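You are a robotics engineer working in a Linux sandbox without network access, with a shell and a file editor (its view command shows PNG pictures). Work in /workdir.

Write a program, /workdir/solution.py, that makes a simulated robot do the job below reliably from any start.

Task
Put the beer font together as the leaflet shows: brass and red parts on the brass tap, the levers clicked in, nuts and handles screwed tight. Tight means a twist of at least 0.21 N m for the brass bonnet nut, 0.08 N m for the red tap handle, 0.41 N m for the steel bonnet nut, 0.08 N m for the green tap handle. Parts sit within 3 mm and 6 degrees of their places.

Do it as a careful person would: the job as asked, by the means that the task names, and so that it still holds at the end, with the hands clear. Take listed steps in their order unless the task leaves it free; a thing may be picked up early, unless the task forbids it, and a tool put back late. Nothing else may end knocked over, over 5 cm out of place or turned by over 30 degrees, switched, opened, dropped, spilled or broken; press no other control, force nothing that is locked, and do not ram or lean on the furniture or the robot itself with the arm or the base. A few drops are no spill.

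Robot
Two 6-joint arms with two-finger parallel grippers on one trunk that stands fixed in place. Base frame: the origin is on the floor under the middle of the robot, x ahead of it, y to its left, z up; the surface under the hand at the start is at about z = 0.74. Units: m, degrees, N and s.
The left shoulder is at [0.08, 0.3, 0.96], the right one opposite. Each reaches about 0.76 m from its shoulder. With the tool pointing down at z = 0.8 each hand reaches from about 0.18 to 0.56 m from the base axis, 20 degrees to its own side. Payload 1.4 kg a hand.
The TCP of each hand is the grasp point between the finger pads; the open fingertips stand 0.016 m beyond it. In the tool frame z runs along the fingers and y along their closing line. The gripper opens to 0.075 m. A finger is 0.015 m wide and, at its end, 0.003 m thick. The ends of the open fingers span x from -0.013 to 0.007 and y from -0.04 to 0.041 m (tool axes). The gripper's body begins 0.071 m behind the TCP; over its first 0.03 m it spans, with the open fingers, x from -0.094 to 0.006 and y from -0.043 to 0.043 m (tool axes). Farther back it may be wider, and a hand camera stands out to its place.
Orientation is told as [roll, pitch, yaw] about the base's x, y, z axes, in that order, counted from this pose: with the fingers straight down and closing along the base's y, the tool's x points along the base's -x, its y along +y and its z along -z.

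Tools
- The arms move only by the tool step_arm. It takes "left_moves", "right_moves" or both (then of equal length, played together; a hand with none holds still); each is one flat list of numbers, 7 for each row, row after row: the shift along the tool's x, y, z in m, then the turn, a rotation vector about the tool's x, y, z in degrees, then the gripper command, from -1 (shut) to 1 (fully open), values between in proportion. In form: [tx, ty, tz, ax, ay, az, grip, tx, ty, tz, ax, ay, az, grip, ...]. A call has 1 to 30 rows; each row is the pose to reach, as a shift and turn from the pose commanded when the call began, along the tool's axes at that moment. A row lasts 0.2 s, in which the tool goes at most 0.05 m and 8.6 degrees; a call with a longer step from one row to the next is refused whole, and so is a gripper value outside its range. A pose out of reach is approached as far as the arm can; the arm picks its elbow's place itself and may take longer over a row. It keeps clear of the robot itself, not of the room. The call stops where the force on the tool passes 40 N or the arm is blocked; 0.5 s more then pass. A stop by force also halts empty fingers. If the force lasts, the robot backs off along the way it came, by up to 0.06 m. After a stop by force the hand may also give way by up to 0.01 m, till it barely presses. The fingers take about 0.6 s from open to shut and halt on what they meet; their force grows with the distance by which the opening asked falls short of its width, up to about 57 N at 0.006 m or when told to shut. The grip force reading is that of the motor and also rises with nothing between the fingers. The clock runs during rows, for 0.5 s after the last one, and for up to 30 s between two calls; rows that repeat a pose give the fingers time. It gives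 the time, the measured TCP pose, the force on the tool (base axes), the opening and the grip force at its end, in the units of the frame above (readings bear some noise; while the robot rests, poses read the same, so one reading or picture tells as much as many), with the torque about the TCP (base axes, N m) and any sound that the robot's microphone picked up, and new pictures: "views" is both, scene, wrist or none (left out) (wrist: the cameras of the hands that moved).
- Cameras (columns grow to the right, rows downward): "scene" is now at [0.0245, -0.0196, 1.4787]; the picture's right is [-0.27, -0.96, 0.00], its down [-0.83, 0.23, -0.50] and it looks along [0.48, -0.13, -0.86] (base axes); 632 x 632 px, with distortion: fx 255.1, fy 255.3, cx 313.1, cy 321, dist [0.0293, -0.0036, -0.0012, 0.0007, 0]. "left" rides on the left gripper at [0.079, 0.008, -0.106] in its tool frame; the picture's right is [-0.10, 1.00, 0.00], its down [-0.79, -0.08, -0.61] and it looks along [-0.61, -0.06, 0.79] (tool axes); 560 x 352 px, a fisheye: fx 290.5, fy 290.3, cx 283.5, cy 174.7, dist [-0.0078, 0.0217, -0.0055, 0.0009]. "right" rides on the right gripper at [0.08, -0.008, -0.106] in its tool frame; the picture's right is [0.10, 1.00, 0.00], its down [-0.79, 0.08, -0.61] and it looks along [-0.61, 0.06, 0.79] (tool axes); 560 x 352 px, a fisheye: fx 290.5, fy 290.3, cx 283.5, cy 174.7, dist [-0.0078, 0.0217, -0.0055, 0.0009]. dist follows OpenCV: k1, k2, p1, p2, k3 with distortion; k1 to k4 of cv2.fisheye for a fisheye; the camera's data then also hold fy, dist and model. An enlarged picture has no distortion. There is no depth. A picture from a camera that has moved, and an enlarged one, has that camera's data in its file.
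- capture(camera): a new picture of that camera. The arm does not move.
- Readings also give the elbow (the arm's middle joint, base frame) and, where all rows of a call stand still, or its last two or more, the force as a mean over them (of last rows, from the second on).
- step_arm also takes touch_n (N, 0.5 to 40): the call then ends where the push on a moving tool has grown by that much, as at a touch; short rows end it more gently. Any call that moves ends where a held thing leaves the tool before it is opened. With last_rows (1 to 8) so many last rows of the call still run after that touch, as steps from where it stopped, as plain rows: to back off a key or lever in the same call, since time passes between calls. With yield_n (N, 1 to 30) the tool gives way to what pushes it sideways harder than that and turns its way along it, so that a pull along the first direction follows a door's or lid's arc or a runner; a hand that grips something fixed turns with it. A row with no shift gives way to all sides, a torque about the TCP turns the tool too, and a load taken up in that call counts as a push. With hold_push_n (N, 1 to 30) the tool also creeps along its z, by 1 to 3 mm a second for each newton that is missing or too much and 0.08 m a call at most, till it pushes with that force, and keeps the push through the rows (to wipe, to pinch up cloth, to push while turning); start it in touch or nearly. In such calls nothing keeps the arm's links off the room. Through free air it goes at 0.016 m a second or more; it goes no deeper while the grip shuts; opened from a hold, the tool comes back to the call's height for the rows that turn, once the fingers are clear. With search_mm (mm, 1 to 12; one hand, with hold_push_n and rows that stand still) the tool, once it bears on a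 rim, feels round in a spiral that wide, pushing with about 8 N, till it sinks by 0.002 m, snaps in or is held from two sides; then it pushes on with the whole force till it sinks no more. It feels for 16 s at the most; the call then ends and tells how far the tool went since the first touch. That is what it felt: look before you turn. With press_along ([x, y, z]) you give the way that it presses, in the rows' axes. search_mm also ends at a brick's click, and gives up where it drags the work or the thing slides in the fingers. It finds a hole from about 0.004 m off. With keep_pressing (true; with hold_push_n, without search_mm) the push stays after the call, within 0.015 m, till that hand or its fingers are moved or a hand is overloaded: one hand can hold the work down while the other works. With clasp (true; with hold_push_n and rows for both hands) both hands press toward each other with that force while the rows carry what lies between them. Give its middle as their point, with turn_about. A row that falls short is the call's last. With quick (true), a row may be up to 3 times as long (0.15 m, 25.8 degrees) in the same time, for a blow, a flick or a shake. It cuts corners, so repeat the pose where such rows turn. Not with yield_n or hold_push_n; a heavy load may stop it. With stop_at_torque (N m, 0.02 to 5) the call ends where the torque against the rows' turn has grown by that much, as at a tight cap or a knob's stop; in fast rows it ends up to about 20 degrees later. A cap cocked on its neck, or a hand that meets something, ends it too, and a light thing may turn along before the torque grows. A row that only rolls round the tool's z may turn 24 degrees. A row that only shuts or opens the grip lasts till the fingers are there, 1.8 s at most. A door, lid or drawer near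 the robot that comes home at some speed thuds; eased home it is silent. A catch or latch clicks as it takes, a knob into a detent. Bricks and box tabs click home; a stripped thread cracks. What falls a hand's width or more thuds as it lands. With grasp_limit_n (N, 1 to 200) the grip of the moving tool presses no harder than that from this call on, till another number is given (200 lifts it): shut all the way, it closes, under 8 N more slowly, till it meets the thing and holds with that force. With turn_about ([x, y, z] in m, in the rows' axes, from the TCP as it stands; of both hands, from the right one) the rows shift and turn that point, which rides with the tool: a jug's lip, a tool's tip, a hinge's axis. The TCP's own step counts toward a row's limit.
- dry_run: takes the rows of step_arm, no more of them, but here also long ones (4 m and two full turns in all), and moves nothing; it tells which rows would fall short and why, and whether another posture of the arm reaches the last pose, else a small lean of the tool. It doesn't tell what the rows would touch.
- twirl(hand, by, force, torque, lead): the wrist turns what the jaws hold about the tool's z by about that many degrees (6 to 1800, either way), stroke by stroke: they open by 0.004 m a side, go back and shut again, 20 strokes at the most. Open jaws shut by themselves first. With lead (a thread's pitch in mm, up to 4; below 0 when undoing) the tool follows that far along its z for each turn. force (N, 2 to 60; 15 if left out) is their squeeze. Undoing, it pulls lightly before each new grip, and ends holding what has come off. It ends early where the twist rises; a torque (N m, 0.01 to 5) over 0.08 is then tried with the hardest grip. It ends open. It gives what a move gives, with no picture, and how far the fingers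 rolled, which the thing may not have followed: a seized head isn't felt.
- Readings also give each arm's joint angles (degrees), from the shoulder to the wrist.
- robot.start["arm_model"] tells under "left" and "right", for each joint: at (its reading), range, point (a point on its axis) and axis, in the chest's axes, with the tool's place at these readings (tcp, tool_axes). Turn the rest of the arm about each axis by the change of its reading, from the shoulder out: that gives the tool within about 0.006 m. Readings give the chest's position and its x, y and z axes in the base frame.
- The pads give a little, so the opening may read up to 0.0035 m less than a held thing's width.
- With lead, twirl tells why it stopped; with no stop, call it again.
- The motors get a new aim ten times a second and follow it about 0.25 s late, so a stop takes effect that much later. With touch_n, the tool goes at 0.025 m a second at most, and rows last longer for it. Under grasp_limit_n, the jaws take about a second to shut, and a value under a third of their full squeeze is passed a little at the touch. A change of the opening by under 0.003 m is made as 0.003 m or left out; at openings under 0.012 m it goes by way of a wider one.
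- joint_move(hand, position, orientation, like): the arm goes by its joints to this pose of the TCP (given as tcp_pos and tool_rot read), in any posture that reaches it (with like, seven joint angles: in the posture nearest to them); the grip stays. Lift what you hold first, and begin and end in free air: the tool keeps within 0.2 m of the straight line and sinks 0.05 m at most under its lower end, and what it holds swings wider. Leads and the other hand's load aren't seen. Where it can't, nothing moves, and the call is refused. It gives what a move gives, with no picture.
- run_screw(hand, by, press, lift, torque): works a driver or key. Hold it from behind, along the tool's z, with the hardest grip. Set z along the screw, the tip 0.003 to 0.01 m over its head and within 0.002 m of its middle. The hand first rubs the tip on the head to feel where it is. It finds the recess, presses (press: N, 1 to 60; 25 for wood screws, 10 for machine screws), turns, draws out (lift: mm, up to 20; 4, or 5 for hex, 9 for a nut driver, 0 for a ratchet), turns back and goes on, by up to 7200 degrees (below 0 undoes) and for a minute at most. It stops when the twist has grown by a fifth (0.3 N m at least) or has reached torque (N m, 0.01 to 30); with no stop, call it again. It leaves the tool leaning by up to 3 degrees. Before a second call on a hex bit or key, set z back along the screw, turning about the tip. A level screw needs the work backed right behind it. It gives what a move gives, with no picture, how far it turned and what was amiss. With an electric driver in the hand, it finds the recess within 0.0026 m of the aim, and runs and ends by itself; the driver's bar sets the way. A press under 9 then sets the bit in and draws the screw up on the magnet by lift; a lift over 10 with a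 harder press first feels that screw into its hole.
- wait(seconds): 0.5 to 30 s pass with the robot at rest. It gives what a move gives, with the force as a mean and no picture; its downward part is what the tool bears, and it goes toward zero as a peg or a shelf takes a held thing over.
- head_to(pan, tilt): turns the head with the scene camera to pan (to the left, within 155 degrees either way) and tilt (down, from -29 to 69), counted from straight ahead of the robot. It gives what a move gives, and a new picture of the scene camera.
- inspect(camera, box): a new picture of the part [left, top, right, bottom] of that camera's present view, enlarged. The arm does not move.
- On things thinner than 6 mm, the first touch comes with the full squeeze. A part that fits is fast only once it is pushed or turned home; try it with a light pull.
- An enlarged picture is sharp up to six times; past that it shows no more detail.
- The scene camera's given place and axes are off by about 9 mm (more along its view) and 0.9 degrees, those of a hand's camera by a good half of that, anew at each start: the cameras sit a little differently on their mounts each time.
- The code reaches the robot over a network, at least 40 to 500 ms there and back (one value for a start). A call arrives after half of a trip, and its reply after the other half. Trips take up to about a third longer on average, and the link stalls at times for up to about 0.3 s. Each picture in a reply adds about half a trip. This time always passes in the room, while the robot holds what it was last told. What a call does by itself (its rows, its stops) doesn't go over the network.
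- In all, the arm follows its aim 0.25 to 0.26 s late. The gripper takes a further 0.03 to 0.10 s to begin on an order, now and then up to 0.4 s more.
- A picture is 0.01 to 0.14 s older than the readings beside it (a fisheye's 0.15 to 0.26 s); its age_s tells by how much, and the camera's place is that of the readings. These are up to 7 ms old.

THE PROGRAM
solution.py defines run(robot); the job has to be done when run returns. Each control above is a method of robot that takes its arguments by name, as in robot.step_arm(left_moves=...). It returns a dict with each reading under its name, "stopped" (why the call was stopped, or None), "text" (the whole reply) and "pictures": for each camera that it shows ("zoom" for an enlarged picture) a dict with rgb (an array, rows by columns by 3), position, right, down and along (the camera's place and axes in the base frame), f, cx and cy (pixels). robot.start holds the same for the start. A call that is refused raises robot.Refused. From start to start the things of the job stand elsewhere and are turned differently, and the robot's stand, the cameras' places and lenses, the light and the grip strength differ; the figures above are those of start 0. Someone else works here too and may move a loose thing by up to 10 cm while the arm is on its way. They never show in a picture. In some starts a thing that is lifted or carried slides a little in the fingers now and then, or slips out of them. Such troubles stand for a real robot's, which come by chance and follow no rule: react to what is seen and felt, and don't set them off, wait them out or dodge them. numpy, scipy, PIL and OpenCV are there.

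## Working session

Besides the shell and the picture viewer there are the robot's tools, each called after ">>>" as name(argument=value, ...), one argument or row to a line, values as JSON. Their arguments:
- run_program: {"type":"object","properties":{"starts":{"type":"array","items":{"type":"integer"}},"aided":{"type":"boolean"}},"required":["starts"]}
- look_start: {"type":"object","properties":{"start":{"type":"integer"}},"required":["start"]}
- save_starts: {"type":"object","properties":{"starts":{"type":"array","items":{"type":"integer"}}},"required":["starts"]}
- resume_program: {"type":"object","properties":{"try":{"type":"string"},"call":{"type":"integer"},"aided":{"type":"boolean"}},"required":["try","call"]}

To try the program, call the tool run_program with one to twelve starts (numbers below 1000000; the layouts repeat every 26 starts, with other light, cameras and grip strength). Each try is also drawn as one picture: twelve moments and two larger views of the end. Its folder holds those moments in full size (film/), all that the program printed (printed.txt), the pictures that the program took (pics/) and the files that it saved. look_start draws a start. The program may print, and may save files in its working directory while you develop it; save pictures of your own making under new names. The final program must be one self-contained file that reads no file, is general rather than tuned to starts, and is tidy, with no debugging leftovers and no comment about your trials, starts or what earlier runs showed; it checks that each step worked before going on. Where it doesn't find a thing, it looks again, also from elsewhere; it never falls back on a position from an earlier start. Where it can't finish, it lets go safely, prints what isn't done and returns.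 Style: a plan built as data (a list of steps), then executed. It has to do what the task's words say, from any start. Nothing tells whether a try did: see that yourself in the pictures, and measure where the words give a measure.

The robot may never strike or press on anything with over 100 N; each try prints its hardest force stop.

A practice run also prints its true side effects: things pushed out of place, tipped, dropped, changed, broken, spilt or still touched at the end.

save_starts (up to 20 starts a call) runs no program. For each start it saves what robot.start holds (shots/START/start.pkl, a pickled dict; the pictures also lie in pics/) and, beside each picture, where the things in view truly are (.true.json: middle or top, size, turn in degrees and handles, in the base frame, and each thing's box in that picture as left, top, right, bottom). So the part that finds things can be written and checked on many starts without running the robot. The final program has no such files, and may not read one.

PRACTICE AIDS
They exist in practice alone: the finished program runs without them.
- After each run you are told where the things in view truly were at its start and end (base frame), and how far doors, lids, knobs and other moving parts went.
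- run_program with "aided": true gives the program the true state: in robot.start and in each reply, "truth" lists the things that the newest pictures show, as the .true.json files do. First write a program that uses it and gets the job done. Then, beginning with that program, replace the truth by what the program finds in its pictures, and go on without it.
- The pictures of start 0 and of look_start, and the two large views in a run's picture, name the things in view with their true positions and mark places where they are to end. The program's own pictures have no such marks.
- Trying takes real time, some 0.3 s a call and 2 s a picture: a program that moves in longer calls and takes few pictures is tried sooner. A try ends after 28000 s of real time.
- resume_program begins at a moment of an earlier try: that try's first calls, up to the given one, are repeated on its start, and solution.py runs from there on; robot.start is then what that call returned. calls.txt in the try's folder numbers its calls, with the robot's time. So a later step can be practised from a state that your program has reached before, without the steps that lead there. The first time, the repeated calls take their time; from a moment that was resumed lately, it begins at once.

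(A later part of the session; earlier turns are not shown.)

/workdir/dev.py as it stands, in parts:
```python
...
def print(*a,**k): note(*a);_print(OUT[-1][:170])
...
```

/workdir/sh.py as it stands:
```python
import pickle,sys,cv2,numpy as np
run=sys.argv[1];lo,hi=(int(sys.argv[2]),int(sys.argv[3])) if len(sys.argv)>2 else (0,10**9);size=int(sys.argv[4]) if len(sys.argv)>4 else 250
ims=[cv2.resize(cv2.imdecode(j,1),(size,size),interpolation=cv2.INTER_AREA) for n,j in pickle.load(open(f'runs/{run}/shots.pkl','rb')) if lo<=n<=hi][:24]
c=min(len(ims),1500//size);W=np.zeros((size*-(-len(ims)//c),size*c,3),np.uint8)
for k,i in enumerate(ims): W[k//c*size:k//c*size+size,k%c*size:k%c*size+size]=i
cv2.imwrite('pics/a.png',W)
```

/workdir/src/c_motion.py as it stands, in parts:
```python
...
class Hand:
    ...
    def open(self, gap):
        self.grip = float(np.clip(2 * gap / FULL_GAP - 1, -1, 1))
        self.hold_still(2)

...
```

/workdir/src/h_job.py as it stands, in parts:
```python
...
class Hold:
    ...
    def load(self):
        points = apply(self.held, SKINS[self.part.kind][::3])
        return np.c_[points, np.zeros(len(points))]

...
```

```bash
cd /workdir && cat > t40.py <<'E'
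import pickle,sys
L=pickle.load(open('runs/033_start0/log.pkl','rb'))
for n,d in enumerate(L,1):
    if 384<n<565 or n>655:
        for t in d.get('truth',[]):
            if t['name']==('brass bonnet nut' if n<565 else 'red tap handle'): print(n,t)
for n in (403,404,453,460,466,475,487,745,747): print(n,L[n-1]['left_gripper_force'],L[n-1]['left_finger_gap'],L[n-1]['left_wrist_torque'],L[n-1]['left_contact_force'],L[n-1]['left_joint angles'])
E
python3 t40.py | cut -c1-190; ls e*.py; grep -l "tighten\|stop_at_torque" e[1-8].py
```

```text
385 {'name': 'brass bonnet nut', 'centre': [0.478, -0.028, 0.981], 'size': [0.032, 0.032, 0.018], 'yaw': 27.0, 'tilt': 0, 'foot_top_z': [0.972, 0.99]}
386 {'name': 'brass bonnet nut', 'centre': [0.478, -0.028, 0.981], 'size': [0.032, 0.032, 0.018], 'yaw': 27.0, 'tilt': 0, 'foot_top_z': [0.972, 0.99]}
387 {'name': 'brass bonnet nut', 'centre': [0.478, -0.028, 0.981], 'size': [0.032, 0.032, 0.018], 'yaw': 27.0, 'tilt': 0, 'foot_top_z': [0.972, 0.99]}
388 {'name': 'brass bonnet nut', 'centre': [0.478, -0.028, 0.981], 'size': [0.032, 0.032, 0.018], 'yaw': 27.0, 'tilt': 0, 'foot_top_z': [0.972, 0.99]}
389 {'name': 'brass bonnet nut', 'centre': [0.478, -0.028, 0.981], 'size': [0.032, 0.032, 0.018], 'yaw': 27.0, 'tilt': 0, 'foot_top_z': [0.972, 0.99]}
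390 {'name': 'brass bonnet nut', 'centre': [0.478, -0.028, 0.981], 'size': [0.032, 0.032, 0.018], 'yaw': 27.0, 'tilt': 0, 'foot_top_z': [0.972, 0.99]}
391 {'name': 'brass bonnet nut', 'centre': [0.478, -0.028, 0.981], 'size': [0.032, 0.032, 0.018], 'yaw': 27.0, 'tilt': 0, 'foot_top_z': [0.972, 0.99]}
392 {'name': 'brass bonnet nut', 'centre': [0.478, -0.028, 0.981], 'size': [0.032, 0.032, 0.018], 'yaw': 27.0, 'tilt': 0, 'foot_top_z': [0.972, 0.99]}
393 {'name': 'brass bonnet nut', 'centre': [0.478, -0.028, 0.981], 'size': [0.032, 0.032, 0.018], 'yaw': 27.0, 'tilt': 0, 'foot_top_z': [0.972, 0.99]}
394 {'name': 'brass bonnet nut', 'centre': [0.478, -0.028, 0.981], 'size': [0.032, 0.032, 0.018], 'yaw': 27.0, 'tilt': 0, 'foot_top_z': [0.972, 0.99]}
395 {'name': 'brass bonnet nut', 'centre': [0.478, -0.028, 0.981], 'size': [0.032, 0.032, 0.018], 'yaw': 27.0, 'tilt': 0, 'foot_top_z': [0.972, 0.99]}
396 {'name': 'brass bonnet nut', 'centre': [0.478, -0.028, 0.981], 'size': [0.032, 0.032, 0.018], 'yaw': 27.0, 'tilt': 0, 'foot_top_z': [0.972, 0.99]}
397 {'name': 'brass bonnet nut', 'centre': [0.478, -0.028, 0.981], 'size': [0.032, 0.032, 0.018], 'yaw': 27.0, 'tilt': 0, 'foot_top_z': [0.972, 0.99]}
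398 {'name': 'brass bonnet nut', 'centre': [0.478, -0.028, 0.981], 'size': [0.032, 0.032, 0.018], 'yaw': 27.0, 'tilt': 0, 'foot_top_z': [0.972, 0.99]}
399 {'name': 'brass bonnet nut', 'centre': [0.478, -0.028, 0.981], 'size': [0.032, 0.032, 0.018], 'yaw': 27.0, 'tilt': 0, 'foot_top_z': [0.972, 0.99]}
400 {'name': 'brass bonnet nut', 'centre': [0.478, -0.028, 0.981], 'size': [0.032, 0.032, 0.018], 'yaw': 27.0, 'tilt': 0, 'foot_top_z': [0.972, 0.99]}
401 {'name': 'brass bonnet nut', 'centre': [0.478, -0.028, 0.981], 'size': [0.032, 0.032, 0.018], 'yaw': 27.0, 'tilt': 0, 'foot_top_z': [0.972, 0.99]}
402 {'name': 'brass bonnet nut', 'centre': [0.478, -0.028, 0.981], 'size': [0.032, 0.032, 0.018], 'yaw': 27.0, 'tilt': 0, 'foot_top_z': [0.972, 0.99]}
403 {'name': 'brass bonnet nut', 'centre': [0.478, -0.028, 0.981], 'size': [0.032, 0.032, 0.018], 'yaw': 27.0, 'tilt': 0, 'foot_top_z': [0.972, 0.99]}
404 {'name': 'brass bonnet nut', 'centre': [0.478, -0.028, 0.981], 'size': [0.032, 0.032, 0.018], 'yaw': -82.0, 'tilt': 0, 'foot_top_z': [0.972, 0.99]}
405 {'name': 'brass bonnet nut', 'centre': [0.478, -0.028, 0.981], 'size': [0.032, 0.032, 0.018], 'yaw': -82.0, 'tilt': 0, 'foot_top_z': [0.972, 0.99]}
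406 {'name': 'brass bonnet nut', 'centre': [0.478, -0.028, 0.981], 'size': [0.032, 0.032, 0.018], 'yaw': -82.0, 'tilt': 0, 'foot_top_z': [0.972, 0.99]}
407 {'name': 'brass bonnet nut', 'centre': [0.478, -0.028, 0.981], 'size': [0.032, 0.032, 0.018], 'yaw': -82.0, 'tilt': 0, 'foot_top_z': [0.972, 0.99]}
408 {'name': 'brass bonnet nut', 'centre': [0.478, -0.028, 0.981], 'size': [0.032, 0.032, 0.018], 'yaw': -82.0, 'tilt': 0, 'foot_top_z': [0.972, 0.99]}
409 {'name': 'brass bonnet nut', 'centre': [0.478, -0.028, 0.981], 'size': [0.032, 0.032, 0.018], 'yaw': 169.0, 'tilt': 0, 'foot_top_z': [0.972, 0.99]}
410 {'name': 'brass bonnet nut', 'centre': [0.478, -0.028, 0.981], 'size': [0.032, 0.032, 0.018], 'yaw': 169.0, 'tilt': 0, 'foot_top_z': [0.972, 0.99]}
411 {'name': 'brass bonnet nut', 'centre': [0.478, -0.028, 0.981], 'size': [0.032, 0.032, 0.018], 'yaw': 169.0, 'tilt': 0, 'foot_top_z': [0.972, 0.99]}
412 {'name': 'brass bonnet nut', 'centre': [0.478, -0.028, 0.981], 'size': [0.032, 0.032, 0.018], 'yaw': 169.0, 'tilt': 0, 'foot_top_z': [0.972, 0.99]}
413 {'name': 'brass bonnet nut', 'centre': [0.478, -0.028, 0.981], 'size': [0.032, 0.032, 0.018], 'yaw': 168.0, 'tilt': 0, 'foot_top_z': [0.971, 0.99]}
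414 {'name': 'brass bonnet nut', 'centre': [0.478, -0.028, 0.98], 'size': [0.032, 0.032, 0.018], 'yaw': 60.0, 'tilt': 0, 'foot_top_z': [0.971, 0.989]}
415 {'name': 'brass bonnet nut', 'centre': [0.478, -0.028, 0.98], 'size': [0.032, 0.032, 0.018], 'yaw': 60.0, 'tilt': 0, 'foot_top_z': [0.971, 0.989]}
416 {'name': 'brass bonnet nut', 'centre': [0.478, -0.028, 0.98], 'size': [0.032, 0.032, 0.018], 'yaw': 60.0, 'tilt': 0, 'foot_top_z': [0.971, 0.989]}
417 {'name': 'brass bonnet nut', 'centre': [0.478, -0.028, 0.98], 'size': [0.032, 0.032, 0.018], 'yaw': 60.0, 'tilt': 0, 'foot_top_z': [0.971, 0.989]}
418 {'name': 'brass bonnet nut', 'centre': [0.478, -0.028, 0.98], 'size': [0.032, 0.032, 0.018], 'yaw': 60.0, 'tilt': 0, 'foot_top_z': [0.971, 0.989]}
419 {'name': 'brass bonnet nut', 'centre': [0.478, -0.028, 0.98], 'size': [0.032, 0.032, 0.018], 'yaw': -49.0, 'tilt': 0, 'foot_top_z': [0.971, 0.989]}
420 {'name': 'brass bonnet nut', 'centre': [0.478, -0.028, 0.98], 'size': [0.032, 0.032, 0.018], 'yaw': -49.0, 'tilt': 0, 'foot_top_z': [0.971, 0.989]}
421 {'name': 'brass bonnet nut', 'centre': [0.478, -0.028, 0.98], 'size': [0.032, 0.032, 0.018], 'yaw': -49.0, 'tilt': 0, 'foot_top_z': [0.971, 0.989]}
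422 {'name': 'brass bonnet nut', 'centre': [0.478, -0.028, 0.98], 'size': [0.032, 0.032, 0.018], 'yaw': -49.0, 'tilt': 0, 'foot_top_z': [0.971, 0.989]}
423 {'name': 'brass bonnet nut', 'centre': [0.478, -0.028, 0.98], 'size': [0.032, 0.032, 0.018], 'yaw': -49.0, 'tilt': 0, 'foot_top_z': [0.971, 0.989]}
424 {'name': 'brass bonnet nut', 'centre': [0.478, -0.028, 0.979], 'size': [0.032, 0.032, 0.018], 'yaw': -158.0, 'tilt': 0, 'foot_top_z': [0.97, 0.988]}
425 {'name': 'brass bonnet nut', 'centre': [0.478, -0.028, 0.979], 'size': [0.032, 0.032, 0.018], 'yaw': -157.0, 'tilt': 0, 'foot_top_z': [0.97, 0.988]}
426 {'name': 'brass bonnet nut', 'centre': [0.478, -0.028, 0.979], 'size': [0.032, 0.032, 0.018], 'yaw': -157.0, 'tilt': 0, 'foot_top_z': [0.97, 0.988]}
427 {'name': 'brass bonnet nut', 'centre': [0.478, -0.028, 0.979], 'size': [0.032, 0.032, 0.018], 'yaw': -157.0, 'tilt': 0, 'foot_top_z': [0.97, 0.988]}
428 {'name': 'brass bonnet nut', 'centre': [0.478, -0.028, 0.979], 'size': [0.032, 0.032, 0.018], 'yaw': -156.0, 'tilt': 0, 'foot_top_z': [0.97, 0.988]}
429 {'name': 'brass bonnet nut', 'centre': [0.478, -0.028, 0.979], 'size': [0.032, 0.032, 0.018], 'yaw': 95.0, 'tilt': 0, 'foot_top_z': [0.97, 0.988]}
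430 {'name': 'brass bonnet nut', 'centre': [0.478, -0.028, 0.979], 'size': [0.032, 0.032, 0.018], 'yaw': 95.0, 'tilt': 0, 'foot_top_z': [0.97, 0.988]}
431 {'name': 'brass bonnet nut', 'centre': [0.478, -0.028, 0.979], 'size': [0.032, 0.032, 0.018], 'yaw': 95.0, 'tilt': 0, 'foot_top_z': [0.97, 0.988]}
432 {'name': 'brass bonnet nut', 'centre': [0.478, -0.028, 0.979], 'size': [0.032, 0.032, 0.018], 'yaw': 95.0, 'tilt': 0, 'foot_top_z': [0.97, 0.988]}
433 {'name': 'brass bonnet nut', 'centre': [0.478, -0.028, 0.979], 'size': [0.032, 0.032, 0.018], 'yaw': 96.0, 'tilt': 0, 'foot_top_z': [0.97, 0.988]}
434 {'name': 'brass bonnet nut', 'centre': [0.478, -0.028, 0.978], 'size': [0.032, 0.032, 0.018], 'yaw': -12.0, 'tilt': 0, 'foot_top_z': [0.969, 0.987]}
435 {'name': 'brass bonnet nut', 'centre': [0.478, -0.028, 0.978], 'size': [0.032, 0.032, 0.018], 'yaw': -12.0, 'tilt': 0, 'foot_top_z': [0.969, 0.987]}
436 {'name': 'brass bonnet nut', 'centre': [0.478, -0.028, 0.978], 'size': [0.032, 0.032, 0.018], 'yaw': -12.0, 'tilt': 0, 'foot_top_z': [0.969, 0.987]}
437 {'name': 'brass bonnet nut', 'centre': [0.478, -0.028, 0.978], 'size': [0.032, 0.032, 0.018], 'yaw': -12.0, 'tilt': 0, 'foot_top_z': [0.969, 0.987]}
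438 {'name': 'brass bonnet nut', 'centre': [0.478, -0.028, 0.978], 'size': [0.032, 0.032, 0.018], 'yaw': -12.0, 'tilt': 0, 'foot_top_z': [0.969, 0.987]}
439 {'name': 'brass bonnet nut', 'centre': [0.478, -0.028, 0.978], 'size': [0.032, 0.032, 0.018], 'yaw': -120.0, 'tilt': 0, 'foot_top_z': [0.969, 0.987]}
440 {'name': 'brass bonnet nut', 'centre': [0.478, -0.028, 0.978], 'size': [0.032, 0.032, 0.018], 'yaw': -120.0, 'tilt': 0, 'foot_top_z': [0.969, 0.987]}
441 {'name': 'brass bonnet nut', 'centre': [0.478, -0.028, 0.978], 'size': [0.032, 0.032, 0.018], 'yaw': -120.0, 'tilt': 0, 'foot_top_z': [0.969, 0.987]}
442 {'name': 'brass bonnet nut', 'centre': [0.478, -0.028, 0.978], 'size': [0.032, 0.032, 0.018], 'yaw': -120.0, 'tilt': 0, 'foot_top_z': [0.969, 0.987]}
443 {'name': 'brass bonnet nut', 'centre': [0.478, -0.028, 0.978], 'size': [0.032, 0.032, 0.018], 'yaw': -120.0, 'tilt': 0, 'foot_top_z': [0.969, 0.987]}
444 {'name': 'brass bonnet nut', 'centre': [0.478, -0.028, 0.977], 'size': [0.032, 0.032, 0.018], 'yaw': 132.0, 'tilt': 0, 'foot_top_z': [0.968, 0.986]}
445 {'name': 'brass bonnet nut', 'centre': [0.478, -0.028, 0.977], 'size': [0.032, 0.032, 0.018], 'yaw': 132.0, 'tilt': 0, 'foot_top_z': [0.968, 0.986]}
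446 {'name': 'brass bonnet nut', 'centre': [0.478, -0.028, 0.977], 'size': [0.032, 0.032, 0.018], 'yaw': 132.0, 'tilt': 0, 'foot_top_z': [0.968, 0.986]}
447 {'name': 'brass bonnet nut', 'centre': [0.478, -0.028, 0.977], 'size': [0.032, 0.032, 0.018], 'yaw': 132.0, 'tilt': 0, 'foot_top_z': [0.968, 0.986]}
448 {'name': 'brass bonnet nut', 'centre': [0.478, -0.028, 0.977], 'size': [0.032, 0.032, 0.018], 'yaw': 132.0, 'tilt': 0, 'foot_top_z': [0.968, 0.986]}
449 {'name': 'brass bonnet nut', 'centre': [0.478, -0.028, 0.977], 'size': [0.032, 0.032, 0.018], 'yaw': 24.0, 'tilt': 0, 'foot_top_z': [0.968, 0.986]}
450 {'name': 'brass bonnet nut', 'centre': [0.478, -0.028, 0.977], 'size': [0.032, 0.032, 0.018], 'yaw': 24.0, 'tilt': 0, 'foot_top_z': [0.968, 0.986]}
451 {'name': 'brass bonnet nut', 'centre': [0.478, -0.028, 0.977], 'size': [0.032, 0.032, 0.018], 'yaw': 24.0, 'tilt': 0, 'foot_top_z': [0.968, 0.986]}
452 {'name': 'brass bonnet nut', 'centre': [0.478, -0.028, 0.977], 'size': [0.032, 0.032, 0.018], 'yaw': 24.0, 'tilt': 0, 'foot_top_z': [0.968, 0.986]}
453 {'name': 'brass bonnet nut', 'centre': [0.478, -0.028, 0.977], 'size': [0.032, 0.032, 0.018], 'yaw': 24.0, 'tilt': 0, 'foot_top_z': [0.968, 0.986]}
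454 {'name': 'brass bonnet nut', 'centre': [0.478, -0.028, 0.977], 'size': [0.032, 0.032, 0.018], 'yaw': 22.0, 'tilt': 0, 'foot_top_z': [0.968, 0.986]}
455 {'name': 'brass bonnet nut', 'centre': [0.478, -0.028, 0.977], 'size': [0.032, 0.032, 0.018], 'yaw': 20.0, 'tilt': 0, 'foot_top_z': [0.968, 0.986]}
456 {'name': 'brass bonnet nut', 'centre': [0.478, -0.028, 0.977], 'size': [0.032, 0.032, 0.018], 'yaw': 20.0, 'tilt': 0, 'foot_top_z': [0.968, 0.986]}
457 {'name': 'brass bonnet nut', 'centre': [0.478, -0.028, 0.977], 'size': [0.032, 0.032, 0.018], 'yaw': 20.0, 'tilt': 0, 'foot_top_z': [0.968, 0.986]}
458 {'name': 'brass bonnet nut', 'centre': [0.478, -0.028, 0.977], 'size': [0.032, 0.032, 0.018], 'yaw': 20.0, 'tilt': 0, 'foot_top_z': [0.968, 0.986]}
459 {'name': 'brass bonnet nut', 'centre': [0.478, -0.028, 0.977], 'size': [0.032, 0.032, 0.018], 'yaw': 20.0, 'tilt': 0, 'foot_top_z': [0.968, 0.986]}
460 {'name': 'brass bonnet nut', 'centre': [0.478, -0.028, 0.977], 'size': [0.032, 0.032, 0.018], 'yaw': 19.0, 'tilt': 0, 'foot_top_z': [0.968, 0.986]}
461 {'name': 'brass bonnet nut', 'centre': [0.478, -0.028, 0.977], 'size': [0.032, 0.032, 0.018], 'yaw': 17.0, 'tilt': 0, 'foot_top_z': [0.968, 0.986]}
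462 {'name': 'brass bonnet nut', 'centre': [0.478, -0.028, 0.977], 'size': [0.032, 0.032, 0.018], 'yaw': 15.0, 'tilt': 0, 'foot_top_z': [0.968, 0.986]}
463 {'name': 'brass bonnet nut', 'centre': [0.478, -0.028, 0.977], 'size': [0.032, 0.032, 0.018], 'yaw': 15.0, 'tilt': 0, 'foot_top_z': [0.968, 0.986]}
464 {'name': 'brass bonnet nut', 'centre': [0.478, -0.028, 0.977], 'size': [0.032, 0.032, 0.018], 'yaw': 14.0, 'tilt': 0, 'foot_top_z': [0.968, 0.986]}
465 {'name': 'brass bonnet nut', 'centre': [0.478, -0.028, 0.977], 'size': [0.032, 0.032, 0.018], 'yaw': 14.0, 'tilt': 0, 'foot_top_z': [0.968, 0.986]}
466 {'name': 'brass bonnet nut', 'centre': [0.478, -0.028, 0.977], 'size': [0.032, 0.032, 0.018], 'yaw': 14.0, 'tilt': 0, 'foot_top_z': [0.968, 0.986]}
467 {'name': 'brass bonnet nut', 'centre': [0.478, -0.028, 0.977], 'size': [0.032, 0.032, 0.018], 'yaw': 14.0, 'tilt': 0, 'foot_top_z': [0.968, 0.986]}
468 {'name': 'brass bonnet nut', 'centre': [0.478, -0.028, 0.977], 'size': [0.032, 0.032, 0.018], 'yaw': 14.0, 'tilt': 0, 'foot_top_z': [0.968, 0.986]}
469 {'name': 'brass bonnet nut', 'centre': [0.478, -0.028, 0.977], 'size': [0.032, 0.032, 0.018], 'yaw': 14.0, 'tilt': 0, 'foot_top_z': [0.968, 0.986]}
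470 {'name': 'brass bonnet nut', 'centre': [0.478, -0.028, 0.977], 'size': [0.032, 0.032, 0.018], 'yaw': 14.0, 'tilt': 0, 'foot_top_z': [0.968, 0.986]}
471 {'name': 'brass bonnet nut', 'centre': [0.478, -0.028, 0.977], 'size': [0.032, 0.032, 0.018], 'yaw': 14.0, 'tilt': 0, 'foot_top_z': [0.968, 0.986]}
472 {'name': 'brass bonnet nut', 'centre': [0.478, -0.028, 0.977], 'size': [0.032, 0.032, 0.018], 'yaw': 14.0, 'tilt': 0, 'foot_top_z': [0.968, 0.986]}
473 {'name': 'brass bonnet nut', 'centre': [0.478, -0.028, 0.977], 'size': [0.032, 0.032, 0.018], 'yaw': 14.0, 'tilt': 0, 'foot_top_z': [0.968, 0.986]}
474 {'name': 'brass bonnet nut', 'centre': [0.478, -0.028, 0.977], 'size': [0.032, 0.032, 0.018], 'yaw': 14.0, 'tilt': 0, 'foot_top_z': [0.968, 0.986]}
475 {'name': 'brass bonnet nut', 'centre': [0.478, -0.028, 0.977], 'size': [0.032, 0.032, 0.018], 'yaw': 14.0, 'tilt': 0, 'foot_top_z': [0.968, 0.986]}
476 {'name': 'brass bonnet nut', 'centre': [0.478, -0.028, 0.977], 'size': [0.032, 0.032, 0.018], 'yaw': 14.0, 'tilt': 0, 'foot_top_z': [0.968, 0.986]}
477 {'name': 'brass bonnet nut', 'centre': [0.478, -0.028, 0.977], 'size': [0.032, 0.032, 0.018], 'yaw': 13.0, 'tilt': 0, 'foot_top_z': [0.968, 0.986]}
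478 {'name': 'brass bonnet nut', 'centre': [0.478, -0.028, 0.977], 'size': [0.032, 0.032, 0.018], 'yaw': 13.0, 'tilt': 0, 'foot_top_z': [0.968, 0.986]}
479 {'name': 'brass bonnet nut', 'centre': [0.478, -0.028, 0.977], 'size': [0.032, 0.032, 0.018], 'yaw': 13.0, 'tilt': 0, 'foot_top_z': [0.968, 0.986]}
480 {'name': 'brass bonnet nut', 'centre': [0.478, -0.028, 0.977], 'size': [0.032, 0.032, 0.018], 'yaw': 13.0, 'tilt': 0, 'foot_top_z': [0.968, 0.986]}
481 {'name': 'brass bonnet nut', 'centre': [0.478, -0.028, 0.977], 'size': [0.032, 0.032, 0.018], 'yaw': 12.0, 'tilt': 0, 'foot_top_z': [0.968, 0.986]}
482 {'name': 'brass bonnet nut', 'centre': [0.478, -0.028, 0.977], 'size': [0.032, 0.032, 0.018], 'yaw': 12.0, 'tilt': 0, 'foot_top_z': [0.968, 0.986]}
483 {'name': 'brass bonnet nut', 'centre': [0.478, -0.028, 0.977], 'size': [0.032, 0.032, 0.018], 'yaw': 12.0, 'tilt': 0, 'foot_top_z': [0.968, 0.986]}
< truncated lines 100-185 >
...98]}
661 {'name': 'red tap handle', 'centre': [0.478, -0.028, 1.05], 'size': [0.028, 0.028, 0.095], 'yaw': 144.0, 'tilt': 0, 'foot_top_z': [1.003, 1.098]}
662 {'name': 'red tap handle', 'centre': [0.478, -0.028, 1.05], 'size': [0.028, 0.028, 0.095], 'yaw': 144.0, 'tilt': 0, 'foot_top_z': [1.003, 1.098]}
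663 {'name': 'red tap handle', 'centre': [0.478, -0.028, 1.05], 'size': [0.028, 0.028, 0.095], 'yaw': 144.0, 'tilt': 0, 'foot_top_z': [1.003, 1.098]}
664 {'name': 'red tap handle', 'centre': [0.478, -0.028, 1.05], 'size': [0.028, 0.028, 0.095], 'yaw': 144.0, 'tilt': 0, 'foot_top_z': [1.003, 1.098]}
665 {'name': 'red tap handle', 'centre': [0.478, -0.028, 1.05], 'size': [0.028, 0.028, 0.095], 'yaw': 144.0, 'tilt': 0, 'foot_top_z': [1.003, 1.098]}
666 {'name': 'red tap handle', 'centre': [0.478, -0.028, 1.05], 'size': [0.028, 0.028, 0.095], 'yaw': 144.0, 'tilt': 0, 'foot_top_z': [1.003, 1.098]}
667 {'name': 'red tap handle', 'centre': [0.478, -0.028, 1.05], 'size': [0.028, 0.028, 0.095], 'yaw': 144.0, 'tilt': 0, 'foot_top_z': [1.003, 1.098]}
668 {'name': 'red tap handle', 'centre': [0.478, -0.028, 1.05], 'size': [0.028, 0.028, 0.095], 'yaw': 144.0, 'tilt': 0, 'foot_top_z': [1.003, 1.098]}
669 {'name': 'red tap handle', 'centre': [0.478, -0.028, 1.05], 'size': [0.028, 0.028, 0.095], 'yaw': 144.0, 'tilt': 0, 'foot_top_z': [1.003, 1.098]}
670 {'name': 'red tap handle', 'centre': [0.478, -0.028, 1.05], 'size': [0.028, 0.028, 0.095], 'yaw': 144.0, 'tilt': 0, 'foot_top_z': [1.003, 1.098]}
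671 {'name': 'red tap handle', 'centre': [0.478, -0.028, 1.05], 'size': [0.028, 0.028, 0.095], 'yaw': 144.0, 'tilt': 0, 'foot_top_z': [1.003, 1.098]}
672 {'name': 'red tap handle', 'centre': [0.478, -0.028, 1.05], 'size': [0.028, 0.028, 0.095], 'yaw': 144.0, 'tilt': 0, 'foot_top_z': [1.003, 1.098]}
673 {'name': 'red tap handle', 'centre': [0.478, -0.028, 1.05], 'size': [0.028, 0.028, 0.095], 'yaw': 144.0, 'tilt': 0, 'foot_top_z': [1.003, 1.098]}
674 {'name': 'red tap handle', 'centre': [0.478, -0.028, 1.05], 'size': [0.028, 0.028, 0.095], 'yaw': 144.0, 'tilt': 0, 'foot_top_z': [1.003, 1.098]}
675 {'name': 'red tap handle', 'centre': [0.478, -0.028, 1.05], 'size': [0.028, 0.028, 0.095], 'yaw': 144.0, 'tilt': 0, 'foot_top_z': [1.003, 1.098]}
676 {'name': 'red tap handle', 'centre': [0.478, -0.028, 1.05], 'size': [0.028, 0.028, 0.095], 'yaw': 34.0, 'tilt': 0, 'foot_top_z': [1.002, 1.097]}
677 {'name': 'red tap handle', 'centre': [0.478, -0.028, 1.05], 'size': [0.028, 0.028, 0.095], 'yaw': 34.0, 'tilt': 0, 'foot_top_z': [1.002, 1.097]}
678 {'name': 'red tap handle', 'centre': [0.478, -0.028, 1.05], 'size': [0.028, 0.028, 0.095], 'yaw': 34.0, 'tilt': 0, 'foot_top_z': [1.002, 1.097]}
679 {'name': 'red tap handle', 'centre': [0.478, -0.028, 1.05], 'size': [0.028, 0.028, 0.095], 'yaw': 34.0, 'tilt': 0, 'foot_top_z': [1.002, 1.097]}
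680 {'name': 'red tap handle', 'centre': [0.478, -0.028, 1.05], 'size': [0.028, 0.028, 0.095], 'yaw': 34.0, 'tilt': 0, 'foot_top_z': [1.002, 1.097]}
681 {'name': 'red tap handle', 'centre': [0.478, -0.028, 1.049], 'size': [0.028, 0.028, 0.095], 'yaw': -75.0, 'tilt': 0, 'foot_top_z': [1.002, 1.097]}
682 {'name': 'red tap handle', 'centre': [0.478, -0.028, 1.049], 'size': [0.028, 0.028, 0.095], 'yaw': -75.0, 'tilt': 0, 'foot_top_z': [1.002, 1.097]}
683 {'name': 'red tap handle', 'centre': [0.478, -0.028, 1.049], 'size': [0.028, 0.028, 0.095], 'yaw': -75.0, 'tilt': 0, 'foot_top_z': [1.002, 1.097]}
684 {'name': 'red tap handle', 'centre': [0.478, -0.028, 1.049], 'size': [0.028, 0.028, 0.095], 'yaw': -75.0, 'tilt': 0, 'foot_top_z': [1.002, 1.097]}
685 {'name': 'red tap handle', 'centre': [0.478, -0.028, 1.049], 'size': [0.028, 0.028, 0.095], 'yaw': -76.0, 'tilt': 0, 'foot_top_z': [1.002, 1.097]}
686 {'name': 'red tap handle', 'centre': [0.478, -0.028, 1.049], 'size': [0.028, 0.028, 0.095], 'yaw': 175.0, 'tilt': 0, 'foot_top_z': [1.002, 1.097]}
687 {'name': 'red tap handle', 'centre': [0.478, -0.028, 1.049], 'size': [0.028, 0.028, 0.095], 'yaw': 175.0, 'tilt': 0, 'foot_top_z': [1.002, 1.097]}
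688 {'name': 'red tap handle', 'centre': [0.478, -0.028, 1.049], 'size': [0.028, 0.028, 0.095], 'yaw': 175.0, 'tilt': 0, 'foot_top_z': [1.002, 1.097]}
689 {'name': 'red tap handle', 'centre': [0.478, -0.028, 1.049], 'size': [0.028, 0.028, 0.095], 'yaw': 175.0, 'tilt': 0, 'foot_top_z': [1.002, 1.097]}
690 {'name': 'red tap handle', 'centre': [0.478, -0.028, 1.049], 'size': [0.028, 0.028, 0.095], 'yaw': 174.0, 'tilt': 0, 'foot_top_z': [1.001, 1.097]}
691 {'name': 'red tap handle', 'centre': [0.478, -0.028, 1.049], 'size': [0.028, 0.028, 0.095], 'yaw': 65.0, 'tilt': 0, 'foot_top_z': [1.001, 1.096]}
692 {'name': 'red tap handle', 'centre': [0.478, -0.028, 1.049], 'size': [0.028, 0.028, 0.095], 'yaw': 65.0, 'tilt': 0, 'foot_top_z': [1.001, 1.096]}
693 {'name': 'red tap handle', 'centre': [0.478, -0.028, 1.049], 'size': [0.028, 0.028, 0.095], 'yaw': 65.0, 'tilt': 0, 'foot_top_z': [1.001, 1.096]}
694 {'name': 'red tap handle', 'centre': [0.478, -0.028, 1.049], 'size': [0.028, 0.028, 0.095], 'yaw': 65.0, 'tilt': 0, 'foot_top_z': [1.001, 1.096]}
695 {'name': 'red tap handle', 'centre': [0.478, -0.028, 1.049], 'size': [0.028, 0.028, 0.095], 'yaw': 65.0, 'tilt': 0, 'foot_top_z': [1.001, 1.096]}
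696 {'name': 'red tap handle', 'centre': [0.478, -0.028, 1.048], 'size': [0.028, 0.028, 0.095], 'yaw': -44.0, 'tilt': 0, 'foot_top_z': [1.001, 1.096]}
697 {'name': 'red tap handle', 'centre': [0.478, -0.028, 1.048], 'size': [0.028, 0.028, 0.095], 'yaw': -44.0, 'tilt': 0, 'foot_top_z': [1.001, 1.096]}
698 {'name': 'red tap handle', 'centre': [0.478, -0.028, 1.048], 'size': [0.028, 0.028, 0.095], 'yaw': -44.0, 'tilt': 0, 'foot_top_z': [1.001, 1.096]}
699 {'name': 'red tap handle', 'centre': [0.478, -0.028, 1.048], 'size': [0.028, 0.028, 0.095], 'yaw': -44.0, 'tilt': 0, 'foot_top_z': [1.001, 1.096]}
700 {'name': 'red tap handle', 'centre': [0.478, -0.028, 1.048], 'size': [0.028, 0.028, 0.095], 'yaw': -44.0, 'tilt': 0, 'foot_top_z': [1.001, 1.096]}
701 {'name': 'red tap handle', 'centre': [0.478, -0.028, 1.048], 'size': [0.028, 0.028, 0.095], 'yaw': -152.0, 'tilt': 0, 'foot_top_z': [1.0, 1.095]}
702 {'name': 'red tap handle', 'centre': [0.478, -0.028, 1.048], 'size': [0.028, 0.028, 0.095], 'yaw': -152.0, 'tilt': 0, 'foot_top_z': [1.0, 1.095]}
703 {'name': 'red tap handle', 'centre': [0.478, -0.028, 1.048], 'size': [0.028, 0.028, 0.095], 'yaw': -152.0, 'tilt': 0, 'foot_top_z': [1.0, 1.095]}
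704 {'name': 'red tap handle', 'centre': [0.478, -0.028, 1.048], 'size': [0.028, 0.028, 0.095], 'yaw': -152.0, 'tilt': 0, 'foot_top_z': [1.0, 1.095]}
705 {'name': 'red tap handle', 'centre': [0.478, -0.028, 1.048], 'size': [0.028, 0.028, 0.095], 'yaw': -153.0, 'tilt': 0, 'foot_top_z': [1.0, 1.095]}
706 {'name': 'red tap handle', 'centre': [0.478, -0.028, 1.047], 'size': [0.028, 0.028, 0.095], 'yaw': 99.0, 'tilt': 0, 'foot_top_z': [1.0, 1.095]}
707 {'name': 'red tap handle', 'centre': [0.478, -0.028, 1.047], 'size': [0.028, 0.028, 0.095], 'yaw': 99.0, 'tilt': 0, 'foot_top_z': [1.0, 1.095]}
708 {'name': 'red tap handle', 'centre': [0.478, -0.028, 1.047], 'size': [0.028, 0.028, 0.095], 'yaw': 99.0, 'tilt': 0, 'foot_top_z': [1.0, 1.095]}
709 {'name': 'red tap handle', 'centre': [0.478, -0.028, 1.047], 'size': [0.028, 0.028, 0.095], 'yaw': 99.0, 'tilt': 0, 'foot_top_z': [1.0, 1.095]}
710 {'name': 'red tap handle', 'centre': [0.478, -0.028, 1.047], 'size': [0.028, 0.028, 0.095], 'yaw': 99.0, 'tilt': 0, 'foot_top_z': [1.0, 1.095]}
711 {'name': 'red tap handle', 'centre': [0.478, -0.028, 1.047], 'size': [0.028, 0.028, 0.095], 'yaw': -10.0, 'tilt': 0, 'foot_top_z': [0.999, 1.094]}
712 {'name': 'red tap handle', 'centre': [0.478, -0.028, 1.047], 'size': [0.028, 0.028, 0.095], 'yaw': -9.0, 'tilt': 0, 'foot_top_z': [0.999, 1.094]}
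713 {'name': 'red tap handle', 'centre': [0.478, -0.028, 1.047], 'size': [0.028, 0.028, 0.095], 'yaw': -9.0, 'tilt': 0, 'foot_top_z': [0.999, 1.094]}
714 {'name': 'red tap handle', 'centre': [0.478, -0.028, 1.047], 'size': [0.028, 0.028, 0.095], 'yaw': -9.0, 'tilt': 0, 'foot_top_z': [0.999, 1.094]}
715 {'name': 'red tap handle', 'centre': [0.478, -0.028, 1.047], 'size': [0.028, 0.028, 0.095], 'yaw': -9.0, 'tilt': 0, 'foot_top_z': [0.999, 1.094]}
716 {'name': 'red tap handle', 'centre': [0.478, -0.028, 1.046], 'size': [0.028, 0.028, 0.095], 'yaw': -119.0, 'tilt': 0, 'foot_top_z': [0.999, 1.094]}
717 {'name': 'red tap handle', 'centre': [0.478, -0.028, 1.046], 'size': [0.028, 0.028, 0.095], 'yaw': -119.0, 'tilt': 0, 'foot_top_z': [0.999, 1.094]}
718 {'name': 'red tap handle', 'centre': [0.478, -0.028, 1.046], 'size': [0.028, 0.028, 0.095], 'yaw': -119.0, 'tilt': 0, 'foot_top_z': [0.999, 1.094]}
719 {'name': 'red tap handle', 'centre': [0.478, -0.028, 1.046], 'size': [0.028, 0.028, 0.095], 'yaw': -119.0, 'tilt': 0, 'foot_top_z': [0.999, 1.094]}
720 {'name': 'red tap handle', 'centre': [0.478, -0.028, 1.046], 'size': [0.028, 0.028, 0.095], 'yaw': -119.0, 'tilt': 0, 'foot_top_z': [0.999, 1.094]}
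721 {'name': 'red tap handle', 'centre': [0.478, -0.028, 1.046], 'size': [0.028, 0.028, 0.095], 'yaw': 132.0, 'tilt': 0, 'foot_top_z': [0.998, 1.093]}
722 {'name': 'red tap handle', 'centre': [0.478, -0.028, 1.046], 'size': [0.028, 0.028, 0.095], 'yaw': 132.0, 'tilt': 0, 'foot_top_z': [0.998, 1.093]}
723 {'name': 'red tap handle', 'centre': [0.478, -0.028, 1.046], 'size': [0.028, 0.028, 0.095], 'yaw': 132.0, 'tilt': 0, 'foot_top_z': [0.998, 1.093]}
724 {'name': 'red tap handle', 'centre': [0.478, -0.028, 1.046], 'size': [0.028, 0.028, 0.095], 'yaw': 132.0, 'tilt': 0, 'foot_top_z': [0.998, 1.093]}
725 {'name': 'red tap handle', 'centre': [0.478, -0.028, 1.046], 'size': [0.028, 0.028, 0.095], 'yaw': 131.0, 'tilt': 0, 'foot_top_z': [0.998, 1.093]}
726 {'name': 'red tap handle', 'centre': [0.478, -0.028, 1.045], 'size': [0.028, 0.028, 0.095], 'yaw': 22.0, 'tilt': 0, 'foot_top_z': [0.998, 1.093]}
727 {'name': 'red tap handle', 'centre': [0.478, -0.028, 1.045], 'size': [0.028, 0.028, 0.095], 'yaw': 22.0, 'tilt': 0, 'foot_top_z': [0.998, 1.093]}
728 {'name': 'red tap handle', 'centre': [0.478, -0.028, 1.045], 'size': [0.028, 0.028, 0.095], 'yaw': 22.0, 'tilt': 0, 'foot_top_z': [0.998, 1.093]}
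729 {'name': 'red tap handle', 'centre': [0.478, -0.028, 1.045], 'size': [0.028, 0.028, 0.095], 'yaw': 22.0, 'tilt': 0, 'foot_top_z': [0.998, 1.093]}
730 {'name': 'red tap handle', 'centre': [0.478, -0.028, 1.045], 'size': [0.028, 0.028, 0.095], 'yaw': 22.0, 'tilt': 0, 'foot_top_z': [0.998, 1.093]}
731 {'name': 'red tap handle', 'centre': [0.478, -0.028, 1.045], 'size': [0.028, 0.028, 0.095], 'yaw': -87.0, 'tilt': 0, 'foot_top_z': [0.997, 1.092]}
732 {'name': 'red tap handle', 'centre': [0.478, -0.028, 1.045], 'size': [0.028, 0.028, 0.095], 'yaw': -87.0, 'tilt': 0, 'foot_top_z': [0.997, 1.092]}
733 {'name': 'red tap handle', 'centre': [0.478, -0.028, 1.045], 'size': [0.028, 0.028, 0.095], 'yaw': -87.0, 'tilt': 0, 'foot_top_z': [0.997, 1.092]}
734 {'name': 'red tap handle', 'centre': [0.478, -0.028, 1.045], 'size': [0.028, 0.028, 0.095], 'yaw': -87.0, 'tilt': 0, 'foot_top_z': [0.997, 1.092]}
735 {'name': 'red tap handle', 'centre': [0.478, -0.028, 1.045], 'size': [0.028, 0.028, 0.095], 'yaw': -87.0, 'tilt': 0, 'foot_top_z': [0.997, 1.092]}
736 {'name': 'red tap handle', 'centre': [0.478, -0.028, 1.044], 'size': [0.028, 0.028, 0.095], 'yaw': 164.0, 'tilt': 0, 'foot_top_z': [0.997, 1.092]}
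737 {'name': 'red tap handle', 'centre': [0.478, -0.028, 1.044], 'size': [0.028, 0.028, 0.095], 'yaw': 164.0, 'tilt': 0, 'foot_top_z': [0.997, 1.092]}
738 {'name': 'red tap handle', 'centre': [0.478, -0.028, 1.044], 'size': [0.028, 0.028, 0.095], 'yaw': 164.0, 'tilt': 0, 'foot_top_z': [0.997, 1.092]}
739 {'name': 'red tap handle', 'centre': [0.478, -0.028, 1.044], 'size': [0.028, 0.028, 0.095], 'yaw': 164.0, 'tilt': 0, 'foot_top_z': [0.997, 1.092]}
740 {'name': 'red tap handle', 'centre': [0.478, -0.028, 1.044], 'size': [0.028, 0.028, 0.095], 'yaw': 164.0, 'tilt': 0, 'foot_top_z': [0.997, 1.092]}
741 {'name': 'red tap handle', 'centre': [0.478, -0.028, 1.044], 'size': [0.028, 0.028, 0.095], 'yaw': 148.0, 'tilt': 0, 'foot_top_z': [0.997, 1.092]}
742 {'name': 'red tap handle', 'centre': [0.478, -0.028, 1.044], 'size': [0.028, 0.028, 0.095], 'yaw': 148.0, 'tilt': 0, 'foot_top_z': [0.997, 1.092]}
743 {'name': 'red tap handle', 'centre': [0.478, -0.028, 1.044], 'size': [0.028, 0.028, 0.095], 'yaw': 148.0, 'tilt': 0, 'foot_top_z': [0.997, 1.092]}
744 {'name': 'red tap handle', 'centre': [0.478, -0.028, 1.044], 'size': [0.028, 0.028, 0.095], 'yaw': 148.0, 'tilt': 0, 'foot_top_z': [0.997, 1.092]}
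745 {'name': 'red tap handle', 'centre': [0.478, -0.028, 1.044], 'size': [0.028, 0.028, 0.095], 'yaw': 148.0, 'tilt': 0, 'foot_top_z': [0.997, 1.092]}
746 {'name': 'red tap handle', 'centre': [0.478, -0.028, 1.044], 'size': [0.028, 0.028, 0.095], 'yaw': 146.0, 'tilt': 0, 'foot_top_z': [0.997, 1.092]}
747 {'name': 'red tap handle', 'centre': [0.478, -0.028, 1.044], 'size': [0.028, 0.028, 0.095], 'yaw': 144.0, 'tilt': 0, 'foot_top_z': [0.997, 1.092]}
748 {'name': 'red tap handle', 'centre': [0.478, -0.028, 1.044], 'size': [0.028, 0.028, 0.095], 'yaw': 144.0, 'tilt': 0, 'foot_top_z': [0.997, 1.092]}
749 {'name': 'red tap handle', 'centre': [0.478, -0.028, 1.044], 'size': [0.028, 0.028, 0.095], 'yaw': 144.0, 'tilt': 0, 'foot_top_z': [0.997, 1.092]}
750 {'name': 'red tap handle', 'centre': [0.478, -0.028, 1.044], 'size': [0.028, 0.028, 0.095], 'yaw': 144.0, 'tilt': 0, 'foot_top_z': [0.997, 1.092]}
751 {'name': 'red tap handle', 'centre': [0.478, -0.028, 1.044], 'size': [0.028, 0.028, 0.095], 'yaw': 144.0, 'tilt': 0, 'foot_top_z': [0.997, 1.092]}
752 {'name': 'red tap handle', 'centre': [0.478, -0.028, 1.044], 'size': [0.028, 0.028, 0.095], 'yaw': 144.0, 'tilt': 0, 'foot_top_z': [0.997, 1.092]}
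753 {'name': 'red tap handle', 'centre': [0.478, -0.028, 1.044], 'size': [0.028, 0.028, 0.095], 'yaw': 144.0, 'tilt': 0, 'foot_top_z': [0.997, 1.092]}
403 16.4 0.0314 [-0.04, -0.02, 0.03] [-0.5, -0.1, 0.1] [52.2, 44.0, 0.0, 54.4, 57.2, 150.4, 63.1]
404 16.6 0.0314 [0.1, 0.1, 0.07] [-1.8, -0.4, 0.8] [25.8, 30.2, 0.0, 80.6, 25.2, 40.7, -38.0]
453 28.0 0.0312 [-0.16, -0.12, -0.02] [-1.8, 1.7, -0.5] [52.1, 43.5, 0.0, 56.5, 54.9, 150.5, 62.7]
460 23.4 0.0307 [0.09, 0.03, 0.16] [3.4, -2.3, -0.6] [49.8, 26.8, 0.0, 87.6, 15.9, 136.7, 33.2]
466 27.8 0.0312 [-0.09, 0.02, 0.25] [1.9, -1.1, 0.1] [45.8, 19.7, 0.0, 100.0, 1.4, 119.1, 17.9]
475 27.3 0.031 [-0.08, -0.03, 0.06] [-0.9, 1.4, -0.2] [52.2, 43.4, 0.0, 56.9, 54.6, 150.4, 62.8]
487 28.5 0.0312 [-0.03, -0.05, 0.35] [0.8, -2.0, 0.7] [46.5, 20.8, 0.0, 98.6, 2.5, 122.1, 20.3]
745 44.2 0.0199 [0.06, 0.19, -0.08] [2.0, -2.1, 3.4] [51.9, 38.0, 0.0, 59.5, 50.0, 147.6, 53.9]
747 44.6 0.0199 [0.34, 0.37, 0.67] [2.5, -2.9, 1.3] [51.3, 32.4, 0.0, 70.1, 37.5, 144.9, 45.3]
e1.py
e10.py
e11.py
e12.py
e13.py
e14.py
e2.py
e3.py
e4.py
e5.py
e6.py
e7.py
e8.py
e9.py
ed.py
```

```bash
cd /workdir && python3 sh.py 033_start0 330 753 250
```

```text
(no output)
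```

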